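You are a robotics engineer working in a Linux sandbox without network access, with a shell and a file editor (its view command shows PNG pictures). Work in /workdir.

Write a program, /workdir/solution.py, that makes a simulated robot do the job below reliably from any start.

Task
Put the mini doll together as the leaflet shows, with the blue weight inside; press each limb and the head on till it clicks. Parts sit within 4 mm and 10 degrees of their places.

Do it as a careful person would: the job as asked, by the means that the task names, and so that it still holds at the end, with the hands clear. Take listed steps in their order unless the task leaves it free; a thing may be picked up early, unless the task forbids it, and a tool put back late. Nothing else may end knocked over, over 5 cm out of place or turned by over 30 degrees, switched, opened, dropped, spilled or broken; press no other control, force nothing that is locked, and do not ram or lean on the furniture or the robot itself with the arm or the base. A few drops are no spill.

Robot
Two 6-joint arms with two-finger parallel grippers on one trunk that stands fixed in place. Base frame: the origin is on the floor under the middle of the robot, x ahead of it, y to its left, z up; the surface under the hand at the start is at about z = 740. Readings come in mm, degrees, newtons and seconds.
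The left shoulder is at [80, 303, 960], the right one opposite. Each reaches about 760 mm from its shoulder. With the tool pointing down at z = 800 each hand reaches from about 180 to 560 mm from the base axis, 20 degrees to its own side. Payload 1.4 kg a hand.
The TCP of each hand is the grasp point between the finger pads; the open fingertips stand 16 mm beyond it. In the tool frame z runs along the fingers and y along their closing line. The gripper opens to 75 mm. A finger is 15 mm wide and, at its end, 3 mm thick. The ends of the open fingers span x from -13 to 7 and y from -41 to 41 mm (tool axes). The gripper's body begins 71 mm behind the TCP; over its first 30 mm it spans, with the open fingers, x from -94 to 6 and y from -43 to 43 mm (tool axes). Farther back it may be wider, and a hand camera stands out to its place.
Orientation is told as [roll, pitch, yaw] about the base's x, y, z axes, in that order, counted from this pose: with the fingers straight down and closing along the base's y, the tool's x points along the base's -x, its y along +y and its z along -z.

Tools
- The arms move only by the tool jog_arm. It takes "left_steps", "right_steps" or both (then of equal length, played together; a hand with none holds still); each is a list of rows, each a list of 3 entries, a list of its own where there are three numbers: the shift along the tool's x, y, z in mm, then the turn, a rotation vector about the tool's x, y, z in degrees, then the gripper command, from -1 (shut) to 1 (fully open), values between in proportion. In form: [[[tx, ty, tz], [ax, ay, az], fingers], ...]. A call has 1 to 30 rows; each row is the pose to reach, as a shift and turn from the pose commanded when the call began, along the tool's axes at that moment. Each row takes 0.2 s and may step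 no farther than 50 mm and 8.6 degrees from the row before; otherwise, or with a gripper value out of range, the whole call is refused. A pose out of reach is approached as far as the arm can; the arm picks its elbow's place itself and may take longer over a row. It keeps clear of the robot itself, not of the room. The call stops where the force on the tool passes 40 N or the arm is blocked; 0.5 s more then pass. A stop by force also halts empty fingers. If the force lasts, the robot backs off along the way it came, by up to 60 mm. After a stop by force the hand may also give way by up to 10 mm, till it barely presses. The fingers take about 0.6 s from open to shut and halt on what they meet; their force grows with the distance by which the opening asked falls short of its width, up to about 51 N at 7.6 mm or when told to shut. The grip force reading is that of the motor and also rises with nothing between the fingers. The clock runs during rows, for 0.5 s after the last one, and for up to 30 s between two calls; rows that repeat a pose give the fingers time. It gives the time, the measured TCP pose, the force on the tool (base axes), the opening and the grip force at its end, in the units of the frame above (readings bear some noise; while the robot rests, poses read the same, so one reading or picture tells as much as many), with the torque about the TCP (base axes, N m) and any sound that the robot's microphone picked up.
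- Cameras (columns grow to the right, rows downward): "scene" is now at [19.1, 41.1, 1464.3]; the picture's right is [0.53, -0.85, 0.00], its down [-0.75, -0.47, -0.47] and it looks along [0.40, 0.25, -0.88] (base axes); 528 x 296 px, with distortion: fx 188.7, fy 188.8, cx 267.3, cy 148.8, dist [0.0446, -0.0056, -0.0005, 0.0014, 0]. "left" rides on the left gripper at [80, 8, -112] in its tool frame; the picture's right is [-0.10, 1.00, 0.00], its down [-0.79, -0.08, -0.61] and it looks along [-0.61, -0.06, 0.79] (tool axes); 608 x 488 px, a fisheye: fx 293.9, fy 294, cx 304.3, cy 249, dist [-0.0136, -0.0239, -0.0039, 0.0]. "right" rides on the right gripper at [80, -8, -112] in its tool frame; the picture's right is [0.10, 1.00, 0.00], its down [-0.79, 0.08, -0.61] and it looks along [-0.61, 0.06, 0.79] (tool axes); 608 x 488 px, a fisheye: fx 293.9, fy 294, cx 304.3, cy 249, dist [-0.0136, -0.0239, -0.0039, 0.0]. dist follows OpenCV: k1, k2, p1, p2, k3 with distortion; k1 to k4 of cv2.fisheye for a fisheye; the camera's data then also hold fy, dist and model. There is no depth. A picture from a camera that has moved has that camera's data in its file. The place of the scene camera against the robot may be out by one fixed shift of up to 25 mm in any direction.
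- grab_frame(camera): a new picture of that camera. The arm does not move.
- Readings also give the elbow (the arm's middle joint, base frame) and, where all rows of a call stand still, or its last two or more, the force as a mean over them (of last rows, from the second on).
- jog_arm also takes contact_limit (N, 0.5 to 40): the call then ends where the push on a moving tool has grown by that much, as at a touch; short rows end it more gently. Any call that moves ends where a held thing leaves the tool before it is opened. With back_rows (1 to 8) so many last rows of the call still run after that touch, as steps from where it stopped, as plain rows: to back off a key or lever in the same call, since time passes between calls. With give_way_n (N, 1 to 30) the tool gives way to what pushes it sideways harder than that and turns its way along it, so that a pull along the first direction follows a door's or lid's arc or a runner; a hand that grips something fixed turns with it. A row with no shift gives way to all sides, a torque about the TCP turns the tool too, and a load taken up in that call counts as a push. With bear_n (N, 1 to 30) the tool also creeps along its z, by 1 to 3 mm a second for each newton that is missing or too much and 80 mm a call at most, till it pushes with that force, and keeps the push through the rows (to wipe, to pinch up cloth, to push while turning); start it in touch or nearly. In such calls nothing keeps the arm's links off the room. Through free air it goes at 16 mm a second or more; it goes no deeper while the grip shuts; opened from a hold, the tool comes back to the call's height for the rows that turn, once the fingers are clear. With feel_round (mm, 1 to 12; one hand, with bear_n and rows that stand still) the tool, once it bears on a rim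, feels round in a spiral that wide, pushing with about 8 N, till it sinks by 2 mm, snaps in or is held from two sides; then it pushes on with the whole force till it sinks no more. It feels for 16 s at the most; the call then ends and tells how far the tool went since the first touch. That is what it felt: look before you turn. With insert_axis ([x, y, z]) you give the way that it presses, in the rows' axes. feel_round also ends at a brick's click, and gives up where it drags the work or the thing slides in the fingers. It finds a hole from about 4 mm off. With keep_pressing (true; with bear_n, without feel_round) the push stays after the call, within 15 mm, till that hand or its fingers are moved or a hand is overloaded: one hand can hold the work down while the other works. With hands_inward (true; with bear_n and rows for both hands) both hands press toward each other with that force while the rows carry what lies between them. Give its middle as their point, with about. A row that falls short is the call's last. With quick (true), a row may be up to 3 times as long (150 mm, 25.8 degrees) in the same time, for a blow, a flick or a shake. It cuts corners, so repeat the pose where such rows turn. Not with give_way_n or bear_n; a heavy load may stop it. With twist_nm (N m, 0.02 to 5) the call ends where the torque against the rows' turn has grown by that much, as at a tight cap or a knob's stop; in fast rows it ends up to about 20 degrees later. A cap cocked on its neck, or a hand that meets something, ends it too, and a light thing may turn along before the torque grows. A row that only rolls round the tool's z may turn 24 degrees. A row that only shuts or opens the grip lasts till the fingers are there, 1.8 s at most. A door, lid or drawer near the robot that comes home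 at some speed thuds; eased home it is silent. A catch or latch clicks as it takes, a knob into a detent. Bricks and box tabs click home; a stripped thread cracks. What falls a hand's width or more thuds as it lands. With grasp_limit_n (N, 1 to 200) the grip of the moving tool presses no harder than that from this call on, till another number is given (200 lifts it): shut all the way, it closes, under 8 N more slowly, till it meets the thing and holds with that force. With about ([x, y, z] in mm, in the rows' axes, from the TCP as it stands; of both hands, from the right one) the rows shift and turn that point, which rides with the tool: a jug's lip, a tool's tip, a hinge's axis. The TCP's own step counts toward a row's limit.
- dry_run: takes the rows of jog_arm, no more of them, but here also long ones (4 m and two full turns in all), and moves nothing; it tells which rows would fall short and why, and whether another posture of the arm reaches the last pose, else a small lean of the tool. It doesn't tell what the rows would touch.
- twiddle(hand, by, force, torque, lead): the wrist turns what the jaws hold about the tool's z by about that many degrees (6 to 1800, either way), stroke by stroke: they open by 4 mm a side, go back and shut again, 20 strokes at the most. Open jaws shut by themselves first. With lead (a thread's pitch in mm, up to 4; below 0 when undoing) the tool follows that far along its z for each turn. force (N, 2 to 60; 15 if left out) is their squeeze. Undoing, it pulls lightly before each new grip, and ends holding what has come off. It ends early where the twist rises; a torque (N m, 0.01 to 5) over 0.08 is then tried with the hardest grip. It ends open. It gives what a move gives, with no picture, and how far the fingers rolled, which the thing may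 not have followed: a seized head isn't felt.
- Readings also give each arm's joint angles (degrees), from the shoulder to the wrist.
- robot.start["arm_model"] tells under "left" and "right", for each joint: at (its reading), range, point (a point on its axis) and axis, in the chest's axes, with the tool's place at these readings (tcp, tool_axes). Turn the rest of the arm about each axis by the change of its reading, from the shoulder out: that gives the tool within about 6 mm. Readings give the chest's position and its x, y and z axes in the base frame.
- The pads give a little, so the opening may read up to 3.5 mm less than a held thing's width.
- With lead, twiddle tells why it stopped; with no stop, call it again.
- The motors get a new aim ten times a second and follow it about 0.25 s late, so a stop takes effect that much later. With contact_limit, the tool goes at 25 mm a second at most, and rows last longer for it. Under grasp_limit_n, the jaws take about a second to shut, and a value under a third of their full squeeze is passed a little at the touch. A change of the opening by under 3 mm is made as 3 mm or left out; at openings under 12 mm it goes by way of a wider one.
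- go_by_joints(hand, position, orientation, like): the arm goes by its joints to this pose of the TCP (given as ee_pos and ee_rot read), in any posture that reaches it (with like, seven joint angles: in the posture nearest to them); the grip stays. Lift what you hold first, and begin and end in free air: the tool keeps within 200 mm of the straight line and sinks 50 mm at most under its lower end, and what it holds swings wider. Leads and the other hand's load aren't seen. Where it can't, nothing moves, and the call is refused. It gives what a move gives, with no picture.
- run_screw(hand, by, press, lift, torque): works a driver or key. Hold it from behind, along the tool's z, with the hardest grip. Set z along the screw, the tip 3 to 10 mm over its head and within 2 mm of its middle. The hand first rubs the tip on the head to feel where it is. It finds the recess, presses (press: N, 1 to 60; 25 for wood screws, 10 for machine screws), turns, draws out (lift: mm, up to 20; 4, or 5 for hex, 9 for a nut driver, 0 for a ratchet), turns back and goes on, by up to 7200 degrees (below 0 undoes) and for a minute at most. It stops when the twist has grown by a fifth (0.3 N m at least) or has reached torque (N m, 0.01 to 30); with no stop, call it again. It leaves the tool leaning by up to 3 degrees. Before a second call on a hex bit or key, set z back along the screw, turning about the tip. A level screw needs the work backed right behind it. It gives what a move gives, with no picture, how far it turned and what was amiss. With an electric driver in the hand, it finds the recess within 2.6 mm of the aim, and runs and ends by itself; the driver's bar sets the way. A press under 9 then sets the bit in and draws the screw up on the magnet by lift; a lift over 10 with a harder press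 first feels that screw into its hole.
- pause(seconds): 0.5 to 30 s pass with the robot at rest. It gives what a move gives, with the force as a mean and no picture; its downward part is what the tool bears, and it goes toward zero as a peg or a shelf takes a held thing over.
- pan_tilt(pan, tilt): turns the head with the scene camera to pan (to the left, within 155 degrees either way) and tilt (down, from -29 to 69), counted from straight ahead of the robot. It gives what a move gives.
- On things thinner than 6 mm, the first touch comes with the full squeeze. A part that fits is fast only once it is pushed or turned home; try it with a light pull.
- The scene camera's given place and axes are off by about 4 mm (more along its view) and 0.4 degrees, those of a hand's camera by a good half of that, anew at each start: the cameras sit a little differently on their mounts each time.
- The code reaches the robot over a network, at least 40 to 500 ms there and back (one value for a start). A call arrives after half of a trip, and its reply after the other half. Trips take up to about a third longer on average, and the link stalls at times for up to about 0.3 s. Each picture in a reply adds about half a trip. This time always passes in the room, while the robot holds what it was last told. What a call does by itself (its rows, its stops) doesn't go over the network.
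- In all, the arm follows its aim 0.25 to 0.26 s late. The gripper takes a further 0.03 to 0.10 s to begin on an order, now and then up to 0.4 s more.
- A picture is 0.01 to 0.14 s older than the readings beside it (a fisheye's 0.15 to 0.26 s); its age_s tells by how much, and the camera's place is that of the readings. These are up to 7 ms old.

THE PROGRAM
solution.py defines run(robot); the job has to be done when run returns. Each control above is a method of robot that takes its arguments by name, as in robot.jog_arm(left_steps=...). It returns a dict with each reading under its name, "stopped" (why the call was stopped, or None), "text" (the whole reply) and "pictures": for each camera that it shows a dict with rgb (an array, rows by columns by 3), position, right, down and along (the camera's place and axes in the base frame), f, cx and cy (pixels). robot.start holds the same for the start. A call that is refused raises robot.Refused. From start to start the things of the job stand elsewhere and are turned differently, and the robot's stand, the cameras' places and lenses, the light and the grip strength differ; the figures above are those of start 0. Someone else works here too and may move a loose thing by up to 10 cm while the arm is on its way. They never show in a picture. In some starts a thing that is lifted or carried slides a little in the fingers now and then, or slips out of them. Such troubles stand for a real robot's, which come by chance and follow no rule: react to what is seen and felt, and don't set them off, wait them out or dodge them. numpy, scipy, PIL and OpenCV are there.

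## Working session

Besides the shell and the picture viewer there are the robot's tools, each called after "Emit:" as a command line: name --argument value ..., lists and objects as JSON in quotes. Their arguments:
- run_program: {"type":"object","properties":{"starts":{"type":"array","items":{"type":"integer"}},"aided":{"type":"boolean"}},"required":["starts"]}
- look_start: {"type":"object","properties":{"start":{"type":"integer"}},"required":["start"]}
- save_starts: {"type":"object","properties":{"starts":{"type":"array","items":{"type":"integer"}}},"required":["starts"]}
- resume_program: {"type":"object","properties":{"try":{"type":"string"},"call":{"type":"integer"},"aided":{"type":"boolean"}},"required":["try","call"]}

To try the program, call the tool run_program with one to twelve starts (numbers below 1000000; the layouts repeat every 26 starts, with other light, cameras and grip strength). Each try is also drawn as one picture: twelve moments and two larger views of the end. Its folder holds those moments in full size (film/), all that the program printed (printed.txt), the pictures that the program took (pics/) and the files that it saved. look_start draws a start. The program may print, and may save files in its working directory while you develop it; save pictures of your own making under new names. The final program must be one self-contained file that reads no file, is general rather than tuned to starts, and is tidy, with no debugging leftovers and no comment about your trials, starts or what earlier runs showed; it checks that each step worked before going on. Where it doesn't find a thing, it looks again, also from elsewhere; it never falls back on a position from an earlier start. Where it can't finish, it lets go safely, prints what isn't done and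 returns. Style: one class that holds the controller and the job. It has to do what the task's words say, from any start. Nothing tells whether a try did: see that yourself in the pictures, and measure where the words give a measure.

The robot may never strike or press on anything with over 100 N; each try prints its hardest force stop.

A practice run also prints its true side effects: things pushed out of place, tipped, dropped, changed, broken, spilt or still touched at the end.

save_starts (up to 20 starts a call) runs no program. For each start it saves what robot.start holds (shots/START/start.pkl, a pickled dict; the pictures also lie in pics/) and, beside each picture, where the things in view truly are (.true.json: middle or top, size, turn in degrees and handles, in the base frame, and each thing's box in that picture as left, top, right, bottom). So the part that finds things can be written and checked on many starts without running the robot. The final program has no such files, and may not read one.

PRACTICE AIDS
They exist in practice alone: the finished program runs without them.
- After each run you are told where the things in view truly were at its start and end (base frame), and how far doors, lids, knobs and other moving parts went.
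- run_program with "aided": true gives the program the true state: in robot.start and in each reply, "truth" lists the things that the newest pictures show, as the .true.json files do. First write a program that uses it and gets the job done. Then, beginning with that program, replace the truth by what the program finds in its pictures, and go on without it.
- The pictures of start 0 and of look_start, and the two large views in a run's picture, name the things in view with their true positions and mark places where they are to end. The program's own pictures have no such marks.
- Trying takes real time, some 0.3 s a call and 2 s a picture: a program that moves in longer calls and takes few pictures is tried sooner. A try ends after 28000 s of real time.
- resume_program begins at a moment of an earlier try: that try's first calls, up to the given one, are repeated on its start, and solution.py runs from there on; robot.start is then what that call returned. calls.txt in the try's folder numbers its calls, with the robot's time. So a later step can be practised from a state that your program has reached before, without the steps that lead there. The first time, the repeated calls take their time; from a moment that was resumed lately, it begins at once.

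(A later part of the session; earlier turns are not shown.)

```bash
cd /workdir; sed -n 301,522p src/k_*.py; cat src/l_*.py
```

```text
                elif part.parent is None and self.bare(view, part, expected):
                    self.forget(part)

    def recognise(self, view, patch, colour, sought, any_way):
        """Kind and fit of the part that a patch shows best; less likely one that is known to lie elsewhere."""
        camera, best = self.camera(view.hand), Record(merit=0.0)
        parts = [p for p in self.parts if p.parent is None and p.model.colour == colour
                 and (p in sought or not (p.fit and p.fit.good))]
        for part in {p.kind: p for p in sorted(parts, key=lambda p: (p in sought, p.last_seen is not None))}.values():
            fallen = part in sought and (part.last_seen is not None or (
                any_way if part.pose is None else not lies_as_usual(part.kind, part.pose)))
            around, model = self.surroundings(view, part), self.whole_model(part)
            around.parts = []
            ways = ways_to_lie(part.kind, model, fallen)
            fit = identify(view, camera, model, ways, patch, around, 7 if fallen else 4 if part.index < 2 else 1)
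            fit.kind, fit.good = part.kind, True
            fit.merit -= 0.08 * (part not in sought and any(p.last_seen is not None for p in sought))
            best = fit if fit.merit > best.merit else best
        best.spot = camera[:3, :3] @ rays_of(view, patch.centre)
        best.spot = camera[:3, 3] + best.spot * (TABLE + 12 - camera[2, 3]) / min(best.spot[2], -0.1)
        return best

    def discover(self, view, any_way):
        """Tells what the patches are that no well-known part explains."""
        sought = []
        for part in self.parts:
            if part.parent is None and part.pose is None:
                sought.append(part)
            elif part.parent is None:
                expected = self.expectation(view, part)
                doubtful = part.last_seen is not None or (not part.fit.good if part.fit else expected.wobble >= 12)
                if part in (self.torso, self.head) and part.fit and part.told_from > 250:
                    doubtful |= norm(expected.middle) < 1.1 * part.told_from
                if doubtful and in_picture(view, project(view, expected.middle), 10):
                    sought.append(part)
        if not sought:
            return
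        taken = np.zeros(view.ground.shape, np.uint8)
        for part in self.known():
            if self.root(part) not in sought:
                points = apply(self.expectation(view, part).pose, part.model.cloud[:1200])
                for uv, depth in zip(project(view, points).astype(int).tolist(), norm(points)):
                    cv2.circle(taken, uv, int(1.5 + 500 / depth), 1, -1)
        fits = [self.recognise(view, patch, colour, sought, any_way) for colour in {p.model.colour for p in sought}
                for patch in patches(view, colour, taken > 0)]
        view.strays = [fit.spot for fit in fits if fit.merit <= 0.76]
        for fit in sorted([fit for fit in fits if fit.merit > 0.76], key=lambda f: (f.kind == "leg", -f.merit)):
            choices = [(self.misfit(view, part, fit), part.index) for part in sought if part.kind == fit.kind]
            if choices and min(choices)[0] < np.inf:
                part = self.parts[min(choices)[1]]
                sought.remove(part)
                self.accept(view, part, fit, anew=min(choices)[0] >= 30)

    def is_piece_of_doll(self, part, pose):
        """Whether what was taken for a loose part at this pose lies where the doll is."""
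        if part is self.torso or part.model.colour != SKIN or self.torso.pose is None:
            return False
        doll = moved_balls(self.where(self.torso), self.whole_model(self.torso).balls)
        return np.median(ball_gaps(doll, moved_balls(pose, part.model.balls) * (1, 1, 1, 0))) < 4

    def misfit(self, view, part, fit):
        """How ill a newly seen thing fits the part: under 30 it is the part at its place."""
        last = part.last_seen if part.pose is None else self.where(part)
        if part.kind in ROUND and last is not None:
            fit.pose = fit.pose @ turn(2, azimuth((inverse(self.camera(view.hand) @ fit.pose) @ last)[:3, 0]))
        pose = self.camera(view.hand) @ fit.pose
        if self.is_piece_of_doll(part, pose) or distance_to_arms(pose[:3, 3]) > REACH + 60:
            return np.inf
        if part.pose is None:
            return 1000.0
        expected = self.expectation(view, part)
        away = twist_about(expected.middle, fit.pose @ inverse(expected.pose))
        spread = expected.spread + np.diag([2.0] * 3 + [5.0] * 3) ** 2
        spread[:3, :3] += 0.04 ** 2 * np.outer(expected.middle, expected.middle)
        odd = away @ np.linalg.solve(spread, away)
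        if odd < 30:
            return odd
        if norm(away[:3]) > 140 or (part.fit and part.fit.good and part.fit.match > fit.match - 0.02):
            return np.inf
        return 30 + norm(away[:3]) * (1 + 30 * (part.kind == "leg"))

    def accept(self, view, part, fit, anew):
        """Takes a recognised thing into the estimate."""
        if anew:
            self.assume(part, None, self.camera(view.hand) @ fit.pose, 60, 5 if part.kind in ROUND else 25)
        if anew or not (part.fit and part.fit.good):
            self.absorb(view, part, fit)
        if anew:
            self.put_on_table(part)
        if anew and part is self.torso:
            self.shaken = True
            for other in self.known():
                if other.parent is None and self.is_piece_of_doll(other, other.pose):
                    other.pose = None
        distance = norm(apply(fit.pose, part.model.middle))
        part.fit, part.told_from = fit, distance if anew else min(distance, part.told_from)

    def look(self, hand, *wanted, any_way=False):
        """Takes a picture and takes in every part in it; tells whether the wanted parts were seen."""
        view = hand.view = self.snapshot(hand)
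        for part in self.parts:
            part.fit = None
        self.track(view, wanted, 12)
        self.discover(view, any_way)
        self.track(view, wanted, np.inf)
        return all(part.fit and part.fit.good for part in wanted)

    # ---------------------------------------------------------------- moving

    def play(self, plans, **options):
        """Commands rows of joint angles, given as (hand, rows); False where the robot stopped by itself."""
        count = max(len(rows) for _, rows in plans)
        paths = [np.clip(np.vstack([backward(hand.name, hand.command), rows] + [rows[-1:]] * (count - len(rows))),
                         JOINT_LOW + 0.5, JOINT_HIGH - 0.5) for hand, rows in plans]
        while True:
            poses = [forward(hand.name, path) for (hand, _), path in zip(plans, paths)]
            steps = np.array([[twist_of(m) for m in inverse(p[:-1]) @ p[1:]] for p in poses])
            long = np.flatnonzero(((norm(steps[..., :3]) > 46) | (norm(steps[..., 3:]) > 8)).any(0))
            if not len(long):
                break
            paths = [np.insert(path, long + 1, (path[long] + path[long + 1]) / 2, 0) for path in paths]
        for first in range(1, len(paths[0]), 30):
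            steps = {}
            for (hand, _), path in zip(plans, poses):
                twists = [twist_of(m) for m in inverse(hand.command) @ path[first:first + 30]]
                steps[hand.name + "_steps"] = [[t[:3].tolist(), t[3:].tolist(), float(2 * hand.asked / OPEN - 1)]
                                               for t in twists]
                hand.command = path[first:first + 30][-1]
            reply = self.note(self.robot.jog_arm(**steps, **options))
            if reply["stopped"] or "out of reach" in reply["text"]:
                for hand, _ in plans:
                    hand.command, hand.adrift = forward(hand.name, hand.q), True
                return False
        return True

    def rest(self):
        """Waits till arms and fingers have stopped creeping."""
        for _ in range(8):
            before = np.array([[*hand.q, hand.opening / 5] for hand in self.hands])
            self.note(self.robot.pause(seconds=0.5))
            if np.abs(before - [[*hand.q, hand.opening / 5] for hand in self.hands]).max() < 0.1:
                return

    def follow(self, hand, path, learn=True, extra=0.0):
        """Moves along a path of readings, leading each joint by its friction; in free air, learns the lag."""
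        moving = np.diff(np.vstack([hand.q, path]), axis=0)
        way = np.where(np.abs(moving) > 0.01, np.sign(moving), 0)
        band = hand.band + [0, 0.5 * abs(np.sin(path[-1, 1] * RAD)), 0, 0, 0, 0]
        rows = path + hand.bias + way * (band + extra)
        done = self.play([(hand, np.vstack([rows, rows[-1:], rows[-1:]]))])
        if done and learn and (np.abs(path[-1] - hand.q) > DEAD_BAND).any():
            self.rest()
        if done and learn and hand.adrift:
            hand.command = forward(hand.name, backward(hand.name, hand.command) + 0.7 * (hand.q - path[-1]))
        elif done and learn:
            short = np.clip(path[-1] - hand.q, -0.5, 0.5) * np.abs(way[-1])
            hand.bias = np.clip(hand.bias + 0.15 * short, -0.6, 0.6)
            hand.band = np.clip(hand.band + 0.08 * way[-1] * short, 0.1, 1.0)
        return done

    def slide(self, hand, *goals, step=12.0, learn=True):
        """Moves the tool in straight lines through these poses, as far as the joints allow."""
        poses = [self.where(hand)]
        for goal in goals:
            way = twist_of(inverse(poses[-1]) @ goal)
            poses += list(between(poses[-1], goal, int(max(norm(way[:3]), 3 * norm(way[3:])) / step) + 1))
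        path = self.joints_for(hand, np.array(poses[1:]))
        count = np.cumprod(joint_margin(path) > min(joint_margin(hand.q), 0) - 2).sum()
        return count > 0 and self.follow(hand, path[:count], learn) and count == len(path)

    def settle(self, hand, goal):
        """Nudges the tool to the goal with the joints that do it best; the longer it takes, the more may be left."""
        weights = np.diag([1, 1, 1, 0.35, 0.35, 0.35])
        extra, last = np.zeros(6), np.zeros(6)
        for attempt in range(14):
            tool = self.where(hand)
            miss = weights @ twist_about(tool[:3, 3], goal @ inverse(tool))
            if norm(miss) < 1 + 0.2 * attempt:
                return
            moves = weights @ adjoint(shift(-tool[:3, 3])) @ self.axes(hand)
            scatter = (norm(moves.T) * SCATTER) ** 2
            best = np.inf
            for used in JOINT_SETS:
                trial = np.zeros(6)
                trial[used] = np.linalg.lstsq(moves[:, used], miss, rcond=1e-3)[0]
                cost = norm(miss - moves @ trial) ** 2 + 0.25 * scatter[used].sum()
                if cost < best:
                    best, step = cost, trial
            before, extra = hand.q, extra * (step * last > 0)
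            self.check(hand, self.follow(hand, before + step * np.array([[0.3], [0.7], [1]]), False, extra - 0.1))
            last = step
            extra = np.clip(extra + np.sign(step) * (before + step - hand.q), -0.2, 0.6)

    def anchor(self, hand, q):
        """Goes to these readings by joints, which also makes the commanded pose known exactly."""
        tool = forward(hand.name, q)
        r = tool @ DOWN
        angles = np.array([np.arctan2(r[2, 1], r[2, 2]), -np.arcsin(r[2, 0]), np.arctan2(r[1, 0], r[0, 0])]) / RAD
        try:
            self.note(self.robot.go_by_joints(hand=hand.name, position=tool[:3, 3].tolist(),
                                              orientation=angles.tolist(), like=np.insert(q, 2, 0).tolist()))
        except self.robot.Refused:
            return
        hand.command, hand.bias, hand.adrift = tool, np.zeros(6), False

    def set_grip(self, hand, opening, squeeze=FIRM):
        hand.asked, hand.wide = opening, opening or hand.asked or hand.wide
        done = self.play([(hand, np.array([backward(hand.name, hand.command)] * 4))], grasp_limit_n=squeeze)
        if squeeze < FIRM:
            self.rest()
        return done

    def strain(self, hand, force, point):
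        """By how much the command has to lead the joints for the soft arm to put this force on a point."""
        moves = adjoint(shift(-point)) @ self.axes(hand)
        return moves[:3].T @ force / RAD / 1000 / STIFFNESS

    def slacken(self, hand, share):
        """A change of load shifts the play in the joints, which the readings don't show."""
        k = slice(hand.slot.start + 6, hand.slot.start + 12)
        play = adjoint(inverse(self.where(hand))) @ self.axes(hand) * PLAY
        self.covariance[k, k] += share ** 2 * (play @ play.T + np.diag(0.5 * SLACK) ** 2)

    # ------------------------------------------------------- keeping clear

    def refresh_map(self):
        """Draws the room anew from the survey's pictures, with what is known of the arms by now."""
        shots = [(self.tool_at(hand, q) @ hand.mount, view) for hand, q, view, _ in self.shots]
        balls = [moved_balls(pose, part.model.balls) for part, pose in self.shots[-1][3]]
        self.room = map_room(shots, np.vstack(balls + [np.zeros((0, 4))]))

    def body(self, hand, tools, opening):
        """Balls of the hand and its arm at these tool poses."""
        return np.concatenate([moved_balls(tools, hand_balls(opening)),
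                               arm_balls(hand.name, backward(hand.name, tools))], -2)

    def gaps(self, balls, absent=()):
        """For sets of balls, a hand's first: what is left beyond safe margins to the room, and the gap to each part."""
        centres, radii = balls[..., :3], balls[..., 3]
        index = np.arange(balls.shape[-2])
        table = centres[..., 2] - radii - TABLE - np.select([index < FINGERS, index < HAND], [1, 4], -np.inf)
        tall = np.maximum(on_map(self.room.tall, centres), centres[..., 2] - TALL) - radii - 10
        room = np.minimum(np.minimum(table, tall).min(-1), stand_gap(balls) - 6)
        parts = np.full(room.shape + (len(self.parts),), np.inf)
        for part in self.known():
            if part not in absent:
                parts[..., part.index] = ball_gaps(balls, moved_balls(self.where(part), part.model.balls), True).min(-1)
        return room, parts

    def assess(self, hand, tools, opening, close=(), absent=(), margin=3):
        """Cost of having the hand at these poses, infinite where it can't be there, and which parts are in its way.

        The hand is meant to come near the close parts; the absent ones will be gone by then. Poses like those
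        at which it has had a setback cost more.
        """
        shape, tools = tools.shape[:-2], tools.reshape(-1, 4, 4)
        cost, blocked = np.full(len(tools), np.inf), np.zeros((len(tools), len(self.parts)), bool)
        spare = joint_margin(self.joints_for(hand, tools))
        usable = np.flatnonzero(spare > margin - np.clip(self.setbacks - 2, 0, 3))
        low = np.zeros(len(tools), bool)
        low[usable] = joint_margin(self.joints_for(hand, raised(tools[usable], HOVER))) < 2
        spare[low] = np.minimum(spare[low], joint_margin(self.joints_for(hand, raised(tools[low], LOW_HOVER))))
        usable = usable[spare[usable] > 0]
        near = np.isin(np.arange(len(self.parts)), [part.index for part in close])
        for k in np.array_split(usable, len(usable) // 500 + 1):
            balls = self.body(hand, tools[k], opening)
            room, parts = self.gaps(balls, absent)
            blocked[k] = (parts < 7) & ~near
            tight = np.clip(1 - parts / np.where(near, 6, 22), 0, 1) * ~blocked[k]
            cost[k] = 0.5 * np.clip(1 - spare[k] / 22, 0, 1) ** 2 + 0.4 * (tight ** 2).sum(1)
            cost[k] += 5 * np.clip((20 - stand_gap(balls)) / 14, 0, 1) + 1.5 * low[k]
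            cost[k[(room < 0) | (parts[:, near] < 1).any(1)]] = np.inf
        for failure in hand.failures:
            cost += 0.6 * ((norm(tools[:, :2, 3] - failure[:2, 3]) < 45) & (tools[:, :3, 2] @ failure[:3, 2] > 0.9))
        return cost.reshape(shape), blocked.reshape(shape + (len(self.parts),))

    def spare(self, hand, tools, opening, absent):
        """What the hand has to spare at these poses, in room and in its joints; below 0 it can't go there."""
        room, parts = self.gaps(self.body(hand, tools, opening), absent)
        return min(room.min() + 3, parts.min() + 1, joint_margin(self.joints_for(hand, tools)).min())

    def clearance(self, hand, path):
        """Least gap at each step of a path of readings, for the arm and what it holds."""
        tools, load, other = self.tool_at(hand, path), self.held(hand), self.other(hand)
        balls, floor = self.body(hand, tools, hand.opening if load else hand.asked), np.full(len(path), np.inf)
        if load:
            model = self.whole_model(load)
            balls = np.concatenate([balls, moved_balls(tools @ load.pose, model.balls)], 1)
            floor = apply(tools @ load.pose, model.hull)[..., 2].min(1) - TABLE
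        room, parts = self.gaps(balls, self.family(load) if load else ())
        arms = arm_gaps(balls, self.body(other, self.where(other), other.opening)) - 10
        return np.min([room, floor, arms, parts.min(1)], 0)

    def route(self, hand, goal):
        """A path of readings to the goal: up, across by joints, perhaps with the arm drawn in, and down."""
        start, best = self.where(hand), (-np.inf, None)
        ends = self.clearance(hand, self.joints_for(hand, np.array([start, goal])))
        shoulder = np.array([60, 300 * SIDE[hand.name], 1030])
        swings = azimuth(apply(np.array([start, goal]), -WRIST_TO_TCP) - shoulder)
        drawn_in = tool_pose(shoulder + apply(turn(2, swings), (250, 0, 0)), 8, swings)
        for via in ([], self.joints_for(hand, drawn_in), self.joints_for(hand, self.home(hand)[None])):
            for level in max(start[2, 3], goal[2, 3]) + np.array([-300, -60, 0, 15, 30, 60, 100, 150, 210]):
                rises = []
                for pose in (start, goal):
                    rise = self.joints_for(hand, raised(pose, np.arange(0, max(level - pose[2, 3], 0) + 15, 15)))
                    rises.append(rise[:max(1, np.cumprod(joint_margin(rise) > 1).sum())])
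                corners = [rises[0][-1], *via, rises[1][-1]]
                across = np.vstack([np.linspace(a, b, int(np.abs(b - a).max() / 2) + 2)
                                    for a, b in zip(corners, corners[1:])])
                path = np.vstack([rises[0], across, rises[1][::-1]])
                gone, left = (norm(self.tool_at(hand, path)[:, :3, 3] - pose[:3, 3]) for pose in (start, goal))
                needed = np.minimum(22, np.minimum(ends[0] - 4 + 0.2 * gone, ends[1] - 4 + 0.2 * left))
                gaps = self.clearance(hand, path)
                spare = (gaps - needed).min() - 100 * (gaps.min() < min(ends.min(), 4) - 4)
                path = np.vstack([rises[0][2::2], across[::3], across[-1:], rises[1][::2][::-1]])
                if spare > 0:
                    return path
                best = max(best, (spare, path), key=lambda choice: choice[0])
        if best[0] < -100:
            raise Setback("no free way for the %s hand" % hand.name)
        return best[1]

    def travel(self, hand, goal):
        hand.parked = False
        self.check(hand, self.follow(hand, self.route(hand, goal)))
        if hand.adrift:
            self.anchor(hand, self.joints_for(hand, goal))

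    def check(self, hand, done):
        """After a move: has the hand kept what it held, and did it get there?"""
        load = self.held(hand)
        if load and hand.opening < 3:
            self.forget(load)
            raise Setback("the %s slipped out" % load.kind)
        if not done:
            raise Setback("the %s hand was stopped" % hand.name)

    def home(self, hand):
        side = SIDE[hand.name]
        return tool_pose((300, 390 * side, 1030), 8, 20 * side)

    def park(self, hand):
        if not hand.parked:
            self.travel(hand, self.home(hand))
            hand.parked = True

    def viewpoint(self, hand, points, distance, slope, avoid=None, opposite=None):
        """Cost and pose of the best free view of some points, from so far off and so many degrees from above.

        It keeps away from the balls to avoid, and looks across the line of sight that is given as opposite.
        """
        leans, headings, point = np.arange(-24, 65, 8), np.arange(0, 360, 10), points[0]
        offs = np.array([(80 - d * np.sin(a * RAD), y * d, d * np.cos(a * RAD) - 112)
                         for d in distance * np.array([1, 1.3, 1.8]) for a in (2, 16) for y in (-0.4, 0, 0.4)])
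        tools = (tool_pose(point, leans[:, None], headings).reshape(-1, 1, 4, 4) @ shift(-offs)).reshape(-1, 4, 4)
        uv = project(hand.view, apply(inverse(tools @ hand.mount), points))
        tools = tools[(in_picture(hand.view, uv, 35) & (uv[..., 1] < 225)).all(1)]
        spare = joint_margin(self.joints_for(hand, tools))
        tools = tools[spare > 5]
        sight = point - (tools @ hand.mount)[:, :3, 3]
        cost = ((np.arccos(-unit(sight)[:, 2]) / RAD - slope) / 30) ** 2 + 1.5 * (norm(sight) / distance - 1)
        cost += 0.3 * np.abs(apply(inverse(tools), point)[:, 1]) / distance + np.clip(1 - spare[spare > 5] / 20, 0, 1)
        if opposite is not None:
            cost += 2 * (unit(sight[:, :2]) @ unit(opposite[:2])) ** 2
        for k in np.array_split(np.argsort(cost), len(cost) // 200 + 1):
            balls = self.body(hand, tools[k], OPEN)
            room, parts = self.gaps(balls)
            free = (room > 8) & (parts.min(1) > 22) & (stand_gap(balls) > 22)
            if avoid is not None:
                rays = point - sight[k, None] * np.linspace(0.15, 0.9, 14)[:, None]
                free &= arm_gaps(balls, avoid, True) > 40 + 8 * min(self.setbacks, 5)
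                rays = np.dstack([rays, np.zeros(rays.shape[:2])])
                free &= ball_gaps(rays, avoid).min(1) > 12
                free &= ball_gaps(rays, moved_balls(self.where(self.torso), self.whole_model(self.torso).balls)).min(1) > 4
            if free.any():
                return cost[k][free][0], tools[k][free][0]
        return np.inf, None

    # ---------------------------------------------------------------- finding

    def missing(self):
        return [part for part in self.parts if part.parent is None and part.pose is None]

    def unsure(self):
        return [part for part in self.parts if part.parent is None and part.last_seen is not None]

    def survey(self):
        """Looks over the table from high up with both hands, and maps it."""
        for hand in self.hands:
            self.anchor(hand, hand.q)
            self.check(hand, self.slide(hand, raised(self.where(hand), max(1000 - self.where(hand)[2, 3], 1)), step=30))
        for hand in sorted(self.hands, key=lambda h: SIDE[h.name] * self.where(h)[1, 3]):
            self.park(hand)
        for hand in self.hands:
            side = SIDE[hand.name]
            for x, y, tilt, heading in SURVEY:
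                self.travel(hand, tool_pose((x, y * side, 1030), tilt, heading * side))
                self.look(hand)
                kept = {name: vars(hand.view)[name] for name in ("focal", "centre", "lens", "ground", "green", "dark")}
                self.shots.append((hand, hand.q, Record(**kept), []))
            self.park(hand)
        self.shots[-1][3].extend((part, self.where(part)) for part in self.known())
        self.refresh_map()

    def visit(self, points, distance, slope, *wanted, any_way=False, opposite=None):
        """Looks at some points with the free hand that has the better view; gives the picture, if there is one."""
        views = [self.viewpoint(hand, points, distance, slope, opposite=opposite) + (hand,)
                 for hand in self.hands if not self.held(hand)]
        _, tool, hand = min(views, key=lambda view: view[0] + 0.3 * view[2].parked)
        if tool is None:
            return None
        self.park(self.other(hand))
        self.travel(hand, tool)
        self.look(hand, *wanted, any_way=any_way)
        return hand.view

    def overlook(self, spot, distance, slope, any_way, opposite=None):
        """Takes in a spot of the table with its surroundings; gives the places of things that were not recognised."""
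        around = spot + distance * 0.22 * np.array([(0, 0, 0), (1, 0, 0), (0, 1, 0), (-1, 0, 0), (0, -1, 0)])
        view = self.visit(around, distance, slope, any_way=any_way, opposite=opposite)
        return [stray for stray in (view.strays if view else []) if on_map(self.room.flat * 1.0, stray[None]) > 0.5]

    def confirm(self, part):
        """Looks closely, from two sides, at how a part lies that had been lost."""
        sight = self.random.normal(size=3)
        for slope in (20, 40):
            if part.pose is not None:
                middle = apply(self.where(part), self.whole_model(part).hull.mean(0))
                self.overlook(middle, 130 + 1.5 * part.model.radius, slope, True, sight)
                sight = np.cross(sight, UP)
        if part.pose is not None:
            part.last_seen = None

    def search(self, *wanted):
        """Looks down on one spot of the table after another, and closely at what it can't tell, till these parts are found."""
        spots = MAP[4::16, 4::16][self.room.flat[4::16, 4::16]]
        spots = spots[distance_to_arms(spots) < REACH]
        hints = [np.r_[apply(part.last_seen, part.model.middle)[:2], TABLE] for part in wanted
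                 if part.last_seen is not None]
        centre = np.mean(hints or [self.where(p)[:3, 3] for p in self.known()] or [(450, 0, TABLE)], 0)
        views = [(spot, 290, 15, False) for spot in hints + sorted(spots, key=lambda s: norm(s - centre))[:18]]
        examined = []
        while views and any(part.pose is None for part in wanted):
            for stray in self.overlook(*views.pop(0), self.random.normal(size=3)):
                if len(examined) < 6 and all(norm(stray - spot) > 50 for spot in examined):
                    examined.append(stray)
                    views[:0] = [(stray, 200, slope, True) for slope in (10, 30, 20)]
        return all(part.pose is not None for part in wanted)
```

```bash
cd /workdir; cat src/m_*.py
```

```text
    # --------------------------------------------------------------- planning

    def loose(self):
        return [part for part in self.known() if part.parent not in self.parts and part is not self.torso]

    def carried(self):
        return next((part for part in self.parts if part.parent in self.hands), None)

    def move_cost(self, part):
        """Moving a part costs the more, the more often that was tried for the job at hand."""
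        return MOVE_COST.get(part.kind, 1.0) + 0.3 * len(self.family(part)[2:]) + 1.2 * part.moves

    def bother(self, blocked):
        """What it costs to clear these parts away."""
        return blocked @ [self.move_cost(self.root(part)) for part in self.parts]

    def gone_by(self, job):
        """The parts that no longer lie about when the job is done."""
        earlier = {other.kind for other in self.jobs if other.rank < job.rank}
        return [part for part in self.loose() if part.kind in earlier or part.kind == job.kind != "leg"]

    def swept(self, job, sites, absent):
        """For poses of the doll: which parts lie where this job's part has to pass."""
        return self.gaps(moved_balls(sites, job.sweep), absent)[1] < 6

    def rate_sites(self, sites):
        """For poses of the doll: what the remaining jobs cost there, and the tool poses that they need."""
        doll = self.family(self.torso)
        total, in_way = np.zeros(len(sites)), np.zeros((len(sites), len(self.parts)), bool)
        legs, lanes, rows, due = [], [], np.arange(len(sites)), 5
        for job in self.jobs:
            absent, ways = doll + self.gone_by(job), []
            for hand in self.hands:
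                roles = [(hand, lane_of(job, job.samples), HOLDS[job.kind][0])]
                if job.holds is not None:
                    roles.append((self.other(hand), job.sample_holds[None], OPEN))
                way = Record(cost=0, blocked=False, tools=[])
                for worker, tools, opening in roles:
                    tools = sites[:, None, None] @ tools
                    cost, blocked = self.assess(worker, tools, opening, absent=absent, margin=8)
                    cost, blocked = cost.max(1), blocked.any(1)
                    k = (cost + self.bother(blocked)).argmin(1)
                    way.cost, way.blocked = way.cost + cost[rows, k], way.blocked | blocked[rows, k]
                    way.tools.append(tools[rows, 0, k])
                ways.append(way)
            first = np.less(*(way.cost + self.bother(way.blocked) for way in ways))[:, None]
            cost = np.where(first[:, 0], ways[0].cost, ways[1].cost)
            blocked = np.where(first, ways[0].blocked, ways[1].blocked) | self.swept(job, sites, absent)
            lanes += [np.where(first[..., None], *tools) for tools in zip(*(way.tools for way in ways))]
            total += np.minimum(cost, 2.5)
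            if job.rank == max(1, self.jobs[0].rank):
                due = np.minimum(due, cost)
            if job.kind == "leg":
                legs.append(blocked[:, 3:5].sum(1))
                blocked[:, 3:5] = False
            in_way |= blocked
        if len(legs) == 2:
            total += MOVE_COST["leg"] * (np.minimum(*legs) > 1)
        return total + due + self.bother(in_way), np.stack(lanes, 1)

    def stations(self, part, poses, keep_free=None):
        """Cost of having the part lie at these poses; infinite off the bare table, or too near other things.

        What can roll is kept the farthest from the edges.
        """
        balls = moved_balls(poses, self.whole_model(part).balls)
        others = [moved_balls(self.where(p), p.model.balls) for p in self.known() if p not in self.family(part)]
        gap = ball_gaps(balls * (1, 1, 0, 1), np.vstack(others + [(0, 0, 0, 0)]) * (1, 1, 0, 1)).min(1)
        edge = (on_map(self.room.edge, balls) - balls[..., 3]).min(1)
        cost = 0.4 * np.clip(1 - gap / 50, 0, 1) + 0.4 * np.clip(1 - edge / 60, 0, 1)
        cost += 0.6 * np.clip(1 - edge / 130, 0, 1) * (part.kind in ROUND + ("head",))
        cost[(gap < 18) | (edge < 22)] = np.inf
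        if keep_free is not None:
            k = np.flatnonzero(cost < np.inf)
            cost[k[ball_gaps(balls[k] * (1, 1, -1, 1), keep_free * (1, 1, -1, 1), True).min(1) < 16]] += 3
        return cost

    def picks(self, part):
        """The ways to take the part where it lies: for each hand and grasp the cost and what is in the way."""
        if part.parent in self.hands:
            return Record(tools=inverse(part.pose)[None], firm=np.array([part.firm]),
                          cost=np.array([[0 if hand is part.parent else np.inf] for hand in self.hands]),
                          blocked=np.zeros((2, 1, len(self.parts)), bool))
        handle = self.head if self.head.parent is part else part
        grasps = grasps_of(handle.kind, handle.model, self.where(handle))
        grasps.tools = self.within(handle, part) @ grasps.tools
        rated = [self.assess(hand, self.where(part) @ grasps.tools, HOLDS[part.kind][0], self.family(part))
                 for hand in self.hands]
        cost, grasps.blocked = (np.array(x) for x in zip(*rated))
        grasps.cost = cost + grasps.cost
        return grasps

    def with_head_on(self, method, *arguments):
        """What the method gives as things will stand once the head is on."""
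        before = self.head.pose, self.head.parent
        self.head.pose, self.head.parent = ON_NECK, self.torso
        try:
            return method(*arguments)
        finally:
            self.head.pose, self.head.parent = before

    def uses(self, job, part, grasps):
        """The ways to bring the part to its seat: for each hand and grasp, the cost, the seat and what is in the way."""
        if part is self.soother and self.head.parent is not self.torso:
            return self.with_head_on(self.uses, job, part, grasps)
        doll, site = self.family(self.torso), self.where(self.torso)
        tools = shift(job.out * (RELEASE if part is self.weight else 0)) @ job.seats @ grasps.tools[:, None]
        liking = 0.5 * ((tilt_of(tools) - job.tilts[1]) / 24) ** 2 + 0.5 * tools[..., 2, 1] ** 2
        fit = grasps.firm[:, None] & (tilt_of(tools) > job.tilts[0])
        absent = [part] + self.gone_by(job)
        result = Record(cost=[], blocked=[], seat=[])
        for hand in self.hands:
            cost, blocked = np.full(fit.shape, np.inf), np.zeros(fit.shape + (len(self.parts),), bool)
            rated = self.assess(hand, site @ lane_of(job, tools[fit]), HOLDS[job.kind][0], doll, absent, 6)
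            cost[fit] = rated[0].max(0) + liking[fit]
            blocked[fit] = rated[1].any(0) | self.swept(job, site, doll + absent)
            if job.holds is not None:
                holding, in_way = self.assess(self.other(hand), site @ job.holds, OPEN, doll, absent, 6)
                k = (holding + self.bother(in_way)).argmin()
                cost, blocked = cost + holding[k], blocked | in_way[k]
            rows, seat = np.arange(len(cost)), (cost + self.bother(blocked)).argmin(1)
            for column, values in zip(vars(result).values(), (cost[rows, seat], blocked[rows, seat], seat)):
                column.append(values)
        return Record(**{name: np.array(column) for name, column in vars(result).items()})

    def best_grasps(self, cost, count):
        """Hands and indices of the cheapest grasps, shuffled a little for variety."""
        order = np.argsort(cost + 0.5 * self.random.random(cost.shape), None)[:count]
        return [(self.hands[h], k) for h, k in zip(*np.unravel_index(order, cost.shape)) if cost[h, k] < np.inf]

    def reachable(self, part, poses, grasps, cost, count):
        """For poses of the part: the least cost of one of these grasps there, and its number among those given back."""
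        choices = self.best_grasps(cost, count)
        table = np.full((len(poses), max(len(choices), 1)), np.inf)
        for column, (hand, k) in enumerate(choices):
            there, blocked = self.assess(hand, poses @ grasps[k], HOLDS[part.kind][0], absent=self.family(part))
            table[:, column] = cost[hand.index, k] + there + (100 if part.parent else 2) * self.bother(blocked)
        return table.min(1), table.argmin(1), choices

    def move(self, part, poses, cost, worth=np.inf):
        """Moves the part to the best of these poses that one grasp allows, or first clears the way for that.

        Does nothing, and tells so, where that would cost more than it is worth.
        """
        grasps, order = self.picks(part), np.argsort(cost)[:min(900, (cost < np.inf).sum())]
        if (grasps.cost == np.inf).all():
            return worth == np.inf and self.setbacks > 2 and self.fetch(part)
        if not len(order):
            return False
        poses, cost, rest = poses[order], cost[order], way_of(part.model, poses[order[0]])
        landings, awkward = landings_of(part.kind, self.whole_model(part).hull, grasps.tools, rest)
        if not part.parent:
            awkward[awkward >= HAPHAZARD] = np.inf
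        awkward = awkward + grasps.cost + 2 * self.bother(grasps.blocked)
        carry, column, choices = self.reachable(part, poses, landings, awkward, 70)
        total = cost + carry + norm(poses[:, :3, 3] - self.where(part)[:3, 3]) / 1500
        if not (total < worth).any():
            return worth == np.inf and not part.parent and self.move_by_stage(part, rest)
        hand, k = choices[column[total.argmin()]]
        station = poses[total.argmin()] @ landings[k] @ inverse(grasps.tools[k])
        lanes = np.array([self.where(part), station]) @ grasps.tools[k]
        in_way = self.assess(hand, lanes, HOLDS[part.kind][0], absent=self.family(part))[1].any(0)
        if in_way.any() and not part.parent:
            balls = moved_balls(lanes, hand_balls(OPEN)).reshape(-1, 4)
            self.clear_away(self.parts[in_way.argmax()], np.vstack([balls, moved_balls(station, part.model.balls)]))
        else:
            part.firm, part.moves = grasps.firm[k], part.moves + 1
            self.setbacks += part.moves > 4
            self.pick(hand, part, grasps.tools[k])
            self.put_down(hand, part, station)
        return True

    def fetch(self, part):
        """Draws a part nearer that no grasp reaches; a hand that lies on its side reaches farther."""
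        balls, family = moved_balls(self.where(part), self.whole_model(part).balls), self.family(part)
        tops = balls[:, None, None, :3] + (balls[:, None, None, 3:] + 12) * UP
        tools = tool_pose(tops, np.array([50, 56, 62])[:, None], np.arange(-90, 91, 10))
        tools = (tools[..., None, :, :] @ turn(2, (90, -90)) @ shift(-2, 0, 0)).reshape(-1, 4, 4)
        lanes = np.array([tools, shift(-45 * unit(tools[:, :3, 2] * (1 - UP))) @ tools])
        cost = np.array([self.assess(hand, raised(lanes, -3), 0, absent=family)[0].sum(0) for hand in self.hands])
        blocked = np.array([(self.gaps(self.body(hand, raised(lanes, -25), 0), family)[1] < 7).any(0)
                            for hand in self.hands])
        cost += 2 * self.bother(blocked) + norm(tools[:, :3, 3] - balls[:, :3].mean(0)) / 40 - tools[:, 2, 2]
        cost[:, ball_gaps(moved_balls(tools, hand_balls(0)), balls).min(1) < 0] = np.inf
        for hand, k in self.best_grasps(cost, 1):
            self.setbacks += 1
            if blocked[hand.index, k].any():
                self.clear_away(self.parts[blocked[hand.index, k].argmax()], self.body(hand, lanes[:, k], 0).reshape(-1, 4))
            else:
                self.drag(hand, part, lanes[:, k])
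        return (cost < np.inf).any()

    def move_by_stage(self, part, rest):
        """Moves a fallen part to where it can be taken so as to lay it in this way.

        No grasp rolls a leg over, so it is stood on its socket in between.
        """
        lying = way_of(part.model, self.where(part))
        if lying[2, :3] @ rest[2, :3] > 0.95:
            return False
        if part.kind == "leg" and max(lying[2, 0], rest[2, 0]) < 0.7:
            lying = turn(1, -90)
        grasps = grasps_of(part.kind, part.model, raised(lying, TABLE))
        awkward = landings_of(part.kind, self.whole_model(part).hull, grasps.tools, rest)[1]
        awkward = np.where(awkward < HAPHAZARD, awkward + grasps.cost, np.inf)
        poses, cost = self.places(part, lying, 2500)
        later = self.reachable(part, poses, grasps.tools, np.array([awkward] * 2), 24)[0]
        return self.move(part, poses, cost + np.minimum(later, 6 + norm(poses[:, :2, 3] - (420, 0)) / 200))

    def places(self, part, way, count, keep_free=None):
        """Poses within reach, drawn by chance, at which the part could lie in this way; and their costs."""
        cells = MAP[(self.room.edge > 30) & (MAP[..., 0] < 680) & (np.abs(MAP[..., 1]) < 480)]
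        cells = cells[self.random.integers(len(cells), size=count)] + self.random.uniform(-5, 5, (count, 3)) * (1, 1, 0)
        if part is self.torso and lies_as_usual(part.kind, way):
            for name, side in SIDE.items():
                cells = cells[joint_margin(backward(name, tool_pose(cells + 100 * UP, 50, -20 * side))) > 0]
        poses = shift(cells) @ turn(2, self.random.uniform(0, 360, len(cells))) @ way
        cost = self.stations(part, poses, keep_free)
        return poses[cost < np.inf], cost[cost < np.inf]

    def restage(self, part, keep_free=None, weight=1.0):
        """Lays the part where it can be taken as its job needs, or at least nearer to that."""
        poses, cost = self.places(part, REST[part.kind], 2500, keep_free)
        grasps = grasps_of(part.kind, part.model, raised(REST[part.kind], TABLE))
        uses = np.min([self.uses(job, part, grasps).cost for job in self.jobs if job.kind == part.kind], 0)
        later = self.reachable(part, poses, grasps.tools, uses - min(uses.min(), 9), 8)[0]
        middling = norm(poses[:, :2, 3] - (420, 0)) / 200
        if not self.move(part, poses, cost + np.minimum(weight * later, weight * 2 + middling + part.moves)):
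            raise Setback("no way to move the %s" % part.kind)

    def clear_away(self, part, keep_free):
        """Moves a part out of these balls, and out of the way of the jobs to come."""
        self.depth += 1
        part = self.root(part)
        if self.depth > 4:
            raise Setback("the %s is in the way" % part.kind)
        if part is self.torso:
            return self.place_doll(np.inf, keep_free)
        site = self.where(self.torso) if self.site is None else self.site
        lanes = moved_balls(self.rate_sites(site[None])[1][0], hand_balls(OPEN)[::2]).reshape(-1, 4)
        self.restage(part, np.vstack([keep_free, lanes, moved_balls(site, self.footprint())]), 0.5)

    def footprint(self, rank=np.inf):
        """Balls of the doll in the torso's frame, with all that is put on it before the jobs of this rank are over."""
        return np.vstack([self.whole_model(self.torso).balls] + [job.sweep for job in self.jobs if job.rank <= rank])

    def hems_in(self, sites, part):
        """For poses of the doll: whether it keeps the hands from this part when its turn has come."""
        doll = self.footprint(min(job.rank for job in self.jobs if job.kind == part.kind) - (part.kind not in LIMBS))
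        grasps, blocked = self.picks(part), norm(sites[:, :3, 3] - self.where(part)[:3, 3]) < 280
        for _, k in self.best_grasps(grasps.cost, 25):
            tools = inverse(sites[blocked]) @ self.where(part) @ grasps.tools[k]
            balls = moved_balls(tools, hand_balls(HOLDS[part.kind][0]))
            blocked[blocked] = ball_gaps(balls, doll, True).min(1) < 8
        return blocked

    def rate_doll(self, sites):
        feet = moved_balls(sites, self.footprint())
        edge = (on_map(self.room.edge, feet) - feet[..., 3]).min(1)
        hemmed = sum(self.hems_in(sites, part) for part in self.loose())
        return self.rate_sites(sites)[0] + np.clip((5 - edge) / 10, 0, 5) + 1.2 * hemmed

    def place_doll(self, worth, keep_free=None):
        """Moves the doll to where the remaining jobs cost least, if that is less than it is worth."""
        sites, cost = (x[:1500] for x in self.places(self.torso, REST["torso"], 7000, keep_free))
        cost += self.rate_doll(sites)
        self.site = sites[cost.argmin()]
        by_stages = cost.min() + self.move_cost(self.torso) + 0.1 * cost + 0.5
        moved = self.move(self.torso, sites, np.minimum(cost, by_stages), worth)
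        self.site = None
        if not moved and worth == np.inf:
            raise Setback("no way to move the doll")
        return moved

    def options(self, job, part, direct):
        """The best way to do the job with this part, as it lies or after laying it elsewhere."""
        grasps = self.picks(part) if direct else grasps_of(part.kind, part.model, raised(REST[part.kind], TABLE))
        uses = self.uses(job, part, grasps)
        blocked = uses.blocked | (grasps.blocked if direct else False)
        cost = uses.cost + self.bother(blocked) + (grasps.cost if direct else self.move_cost(part) + 0.7)
        cost += 0.2 * self.setbacks * self.random.random(cost.shape)
        h, k = np.unravel_index(cost.argmin(), cost.shape)
        return Record(cost=cost[h, k], job=job, part=part, hand=self.hands[h], direct=direct, grasp=grasps.tools[k],
                      seat=job.seats[uses.seat[h, k]], blocked=blocked[h, k],
                      ready=direct and cost[h, k] < np.inf and not blocked[h, k].any())

    def cheapest(self, rank):
        """The best plan for a job of this rank; its cost is infinite where the doll has to be moved first."""
        plans = [self.options(job, part, direct) for job in self.jobs for part in self.loose() for direct in (True, False)
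                 if job.rank == rank and job.kind == part.kind and self.carried() in (None, part)
                 and lies_as_usual("torso", self.where(self.torso))]
        return min(plans, key=lambda plan: plan.cost, default=Record(cost=np.inf, ready=False))

    def prepare(self):
        """The next job with its part, hand, grasp and seat; or None after a move that makes one easier.

        The doll is easier to move and to get past without its head, so the way for the soother is made before.
        """
        self.depth, load, site = 0, self.carried(), self.where(self.torso)
        self.refresh_map()
        best = self.cheapest(self.jobs[0].rank)
        if best.ready and best.part is self.head and not load and self.soother in self.loose():
            later = self.with_head_on(self.cheapest, best.job.rank + 1)
            if not later.ready and self.soother.moves + self.torso.moves + self.setbacks < 3:
                best = later
        if load not in (None, self.torso) and not (best.ready and self.setbacks < 3):
            self.restage(load)
        elif best.cost == np.inf:
            self.place_doll(np.inf)
        elif not load and (best.cost > 3 or not self.done) and self.place_doll(
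                self.rate_doll(site[None])[0] + max(best.cost - 4, 0) - self.move_cost(self.torso)):
            pass
        elif best.blocked.any():
            lanes = np.array([site @ best.seat] + [self.where(best.part)] * best.direct) @ best.grasp
            self.clear_away(self.parts[best.blocked.argmax()], moved_balls(lanes, hand_balls(OPEN)).reshape(-1, 4))
        elif not best.direct:
            self.restage(best.part)
        else:
            return best
        return None
```

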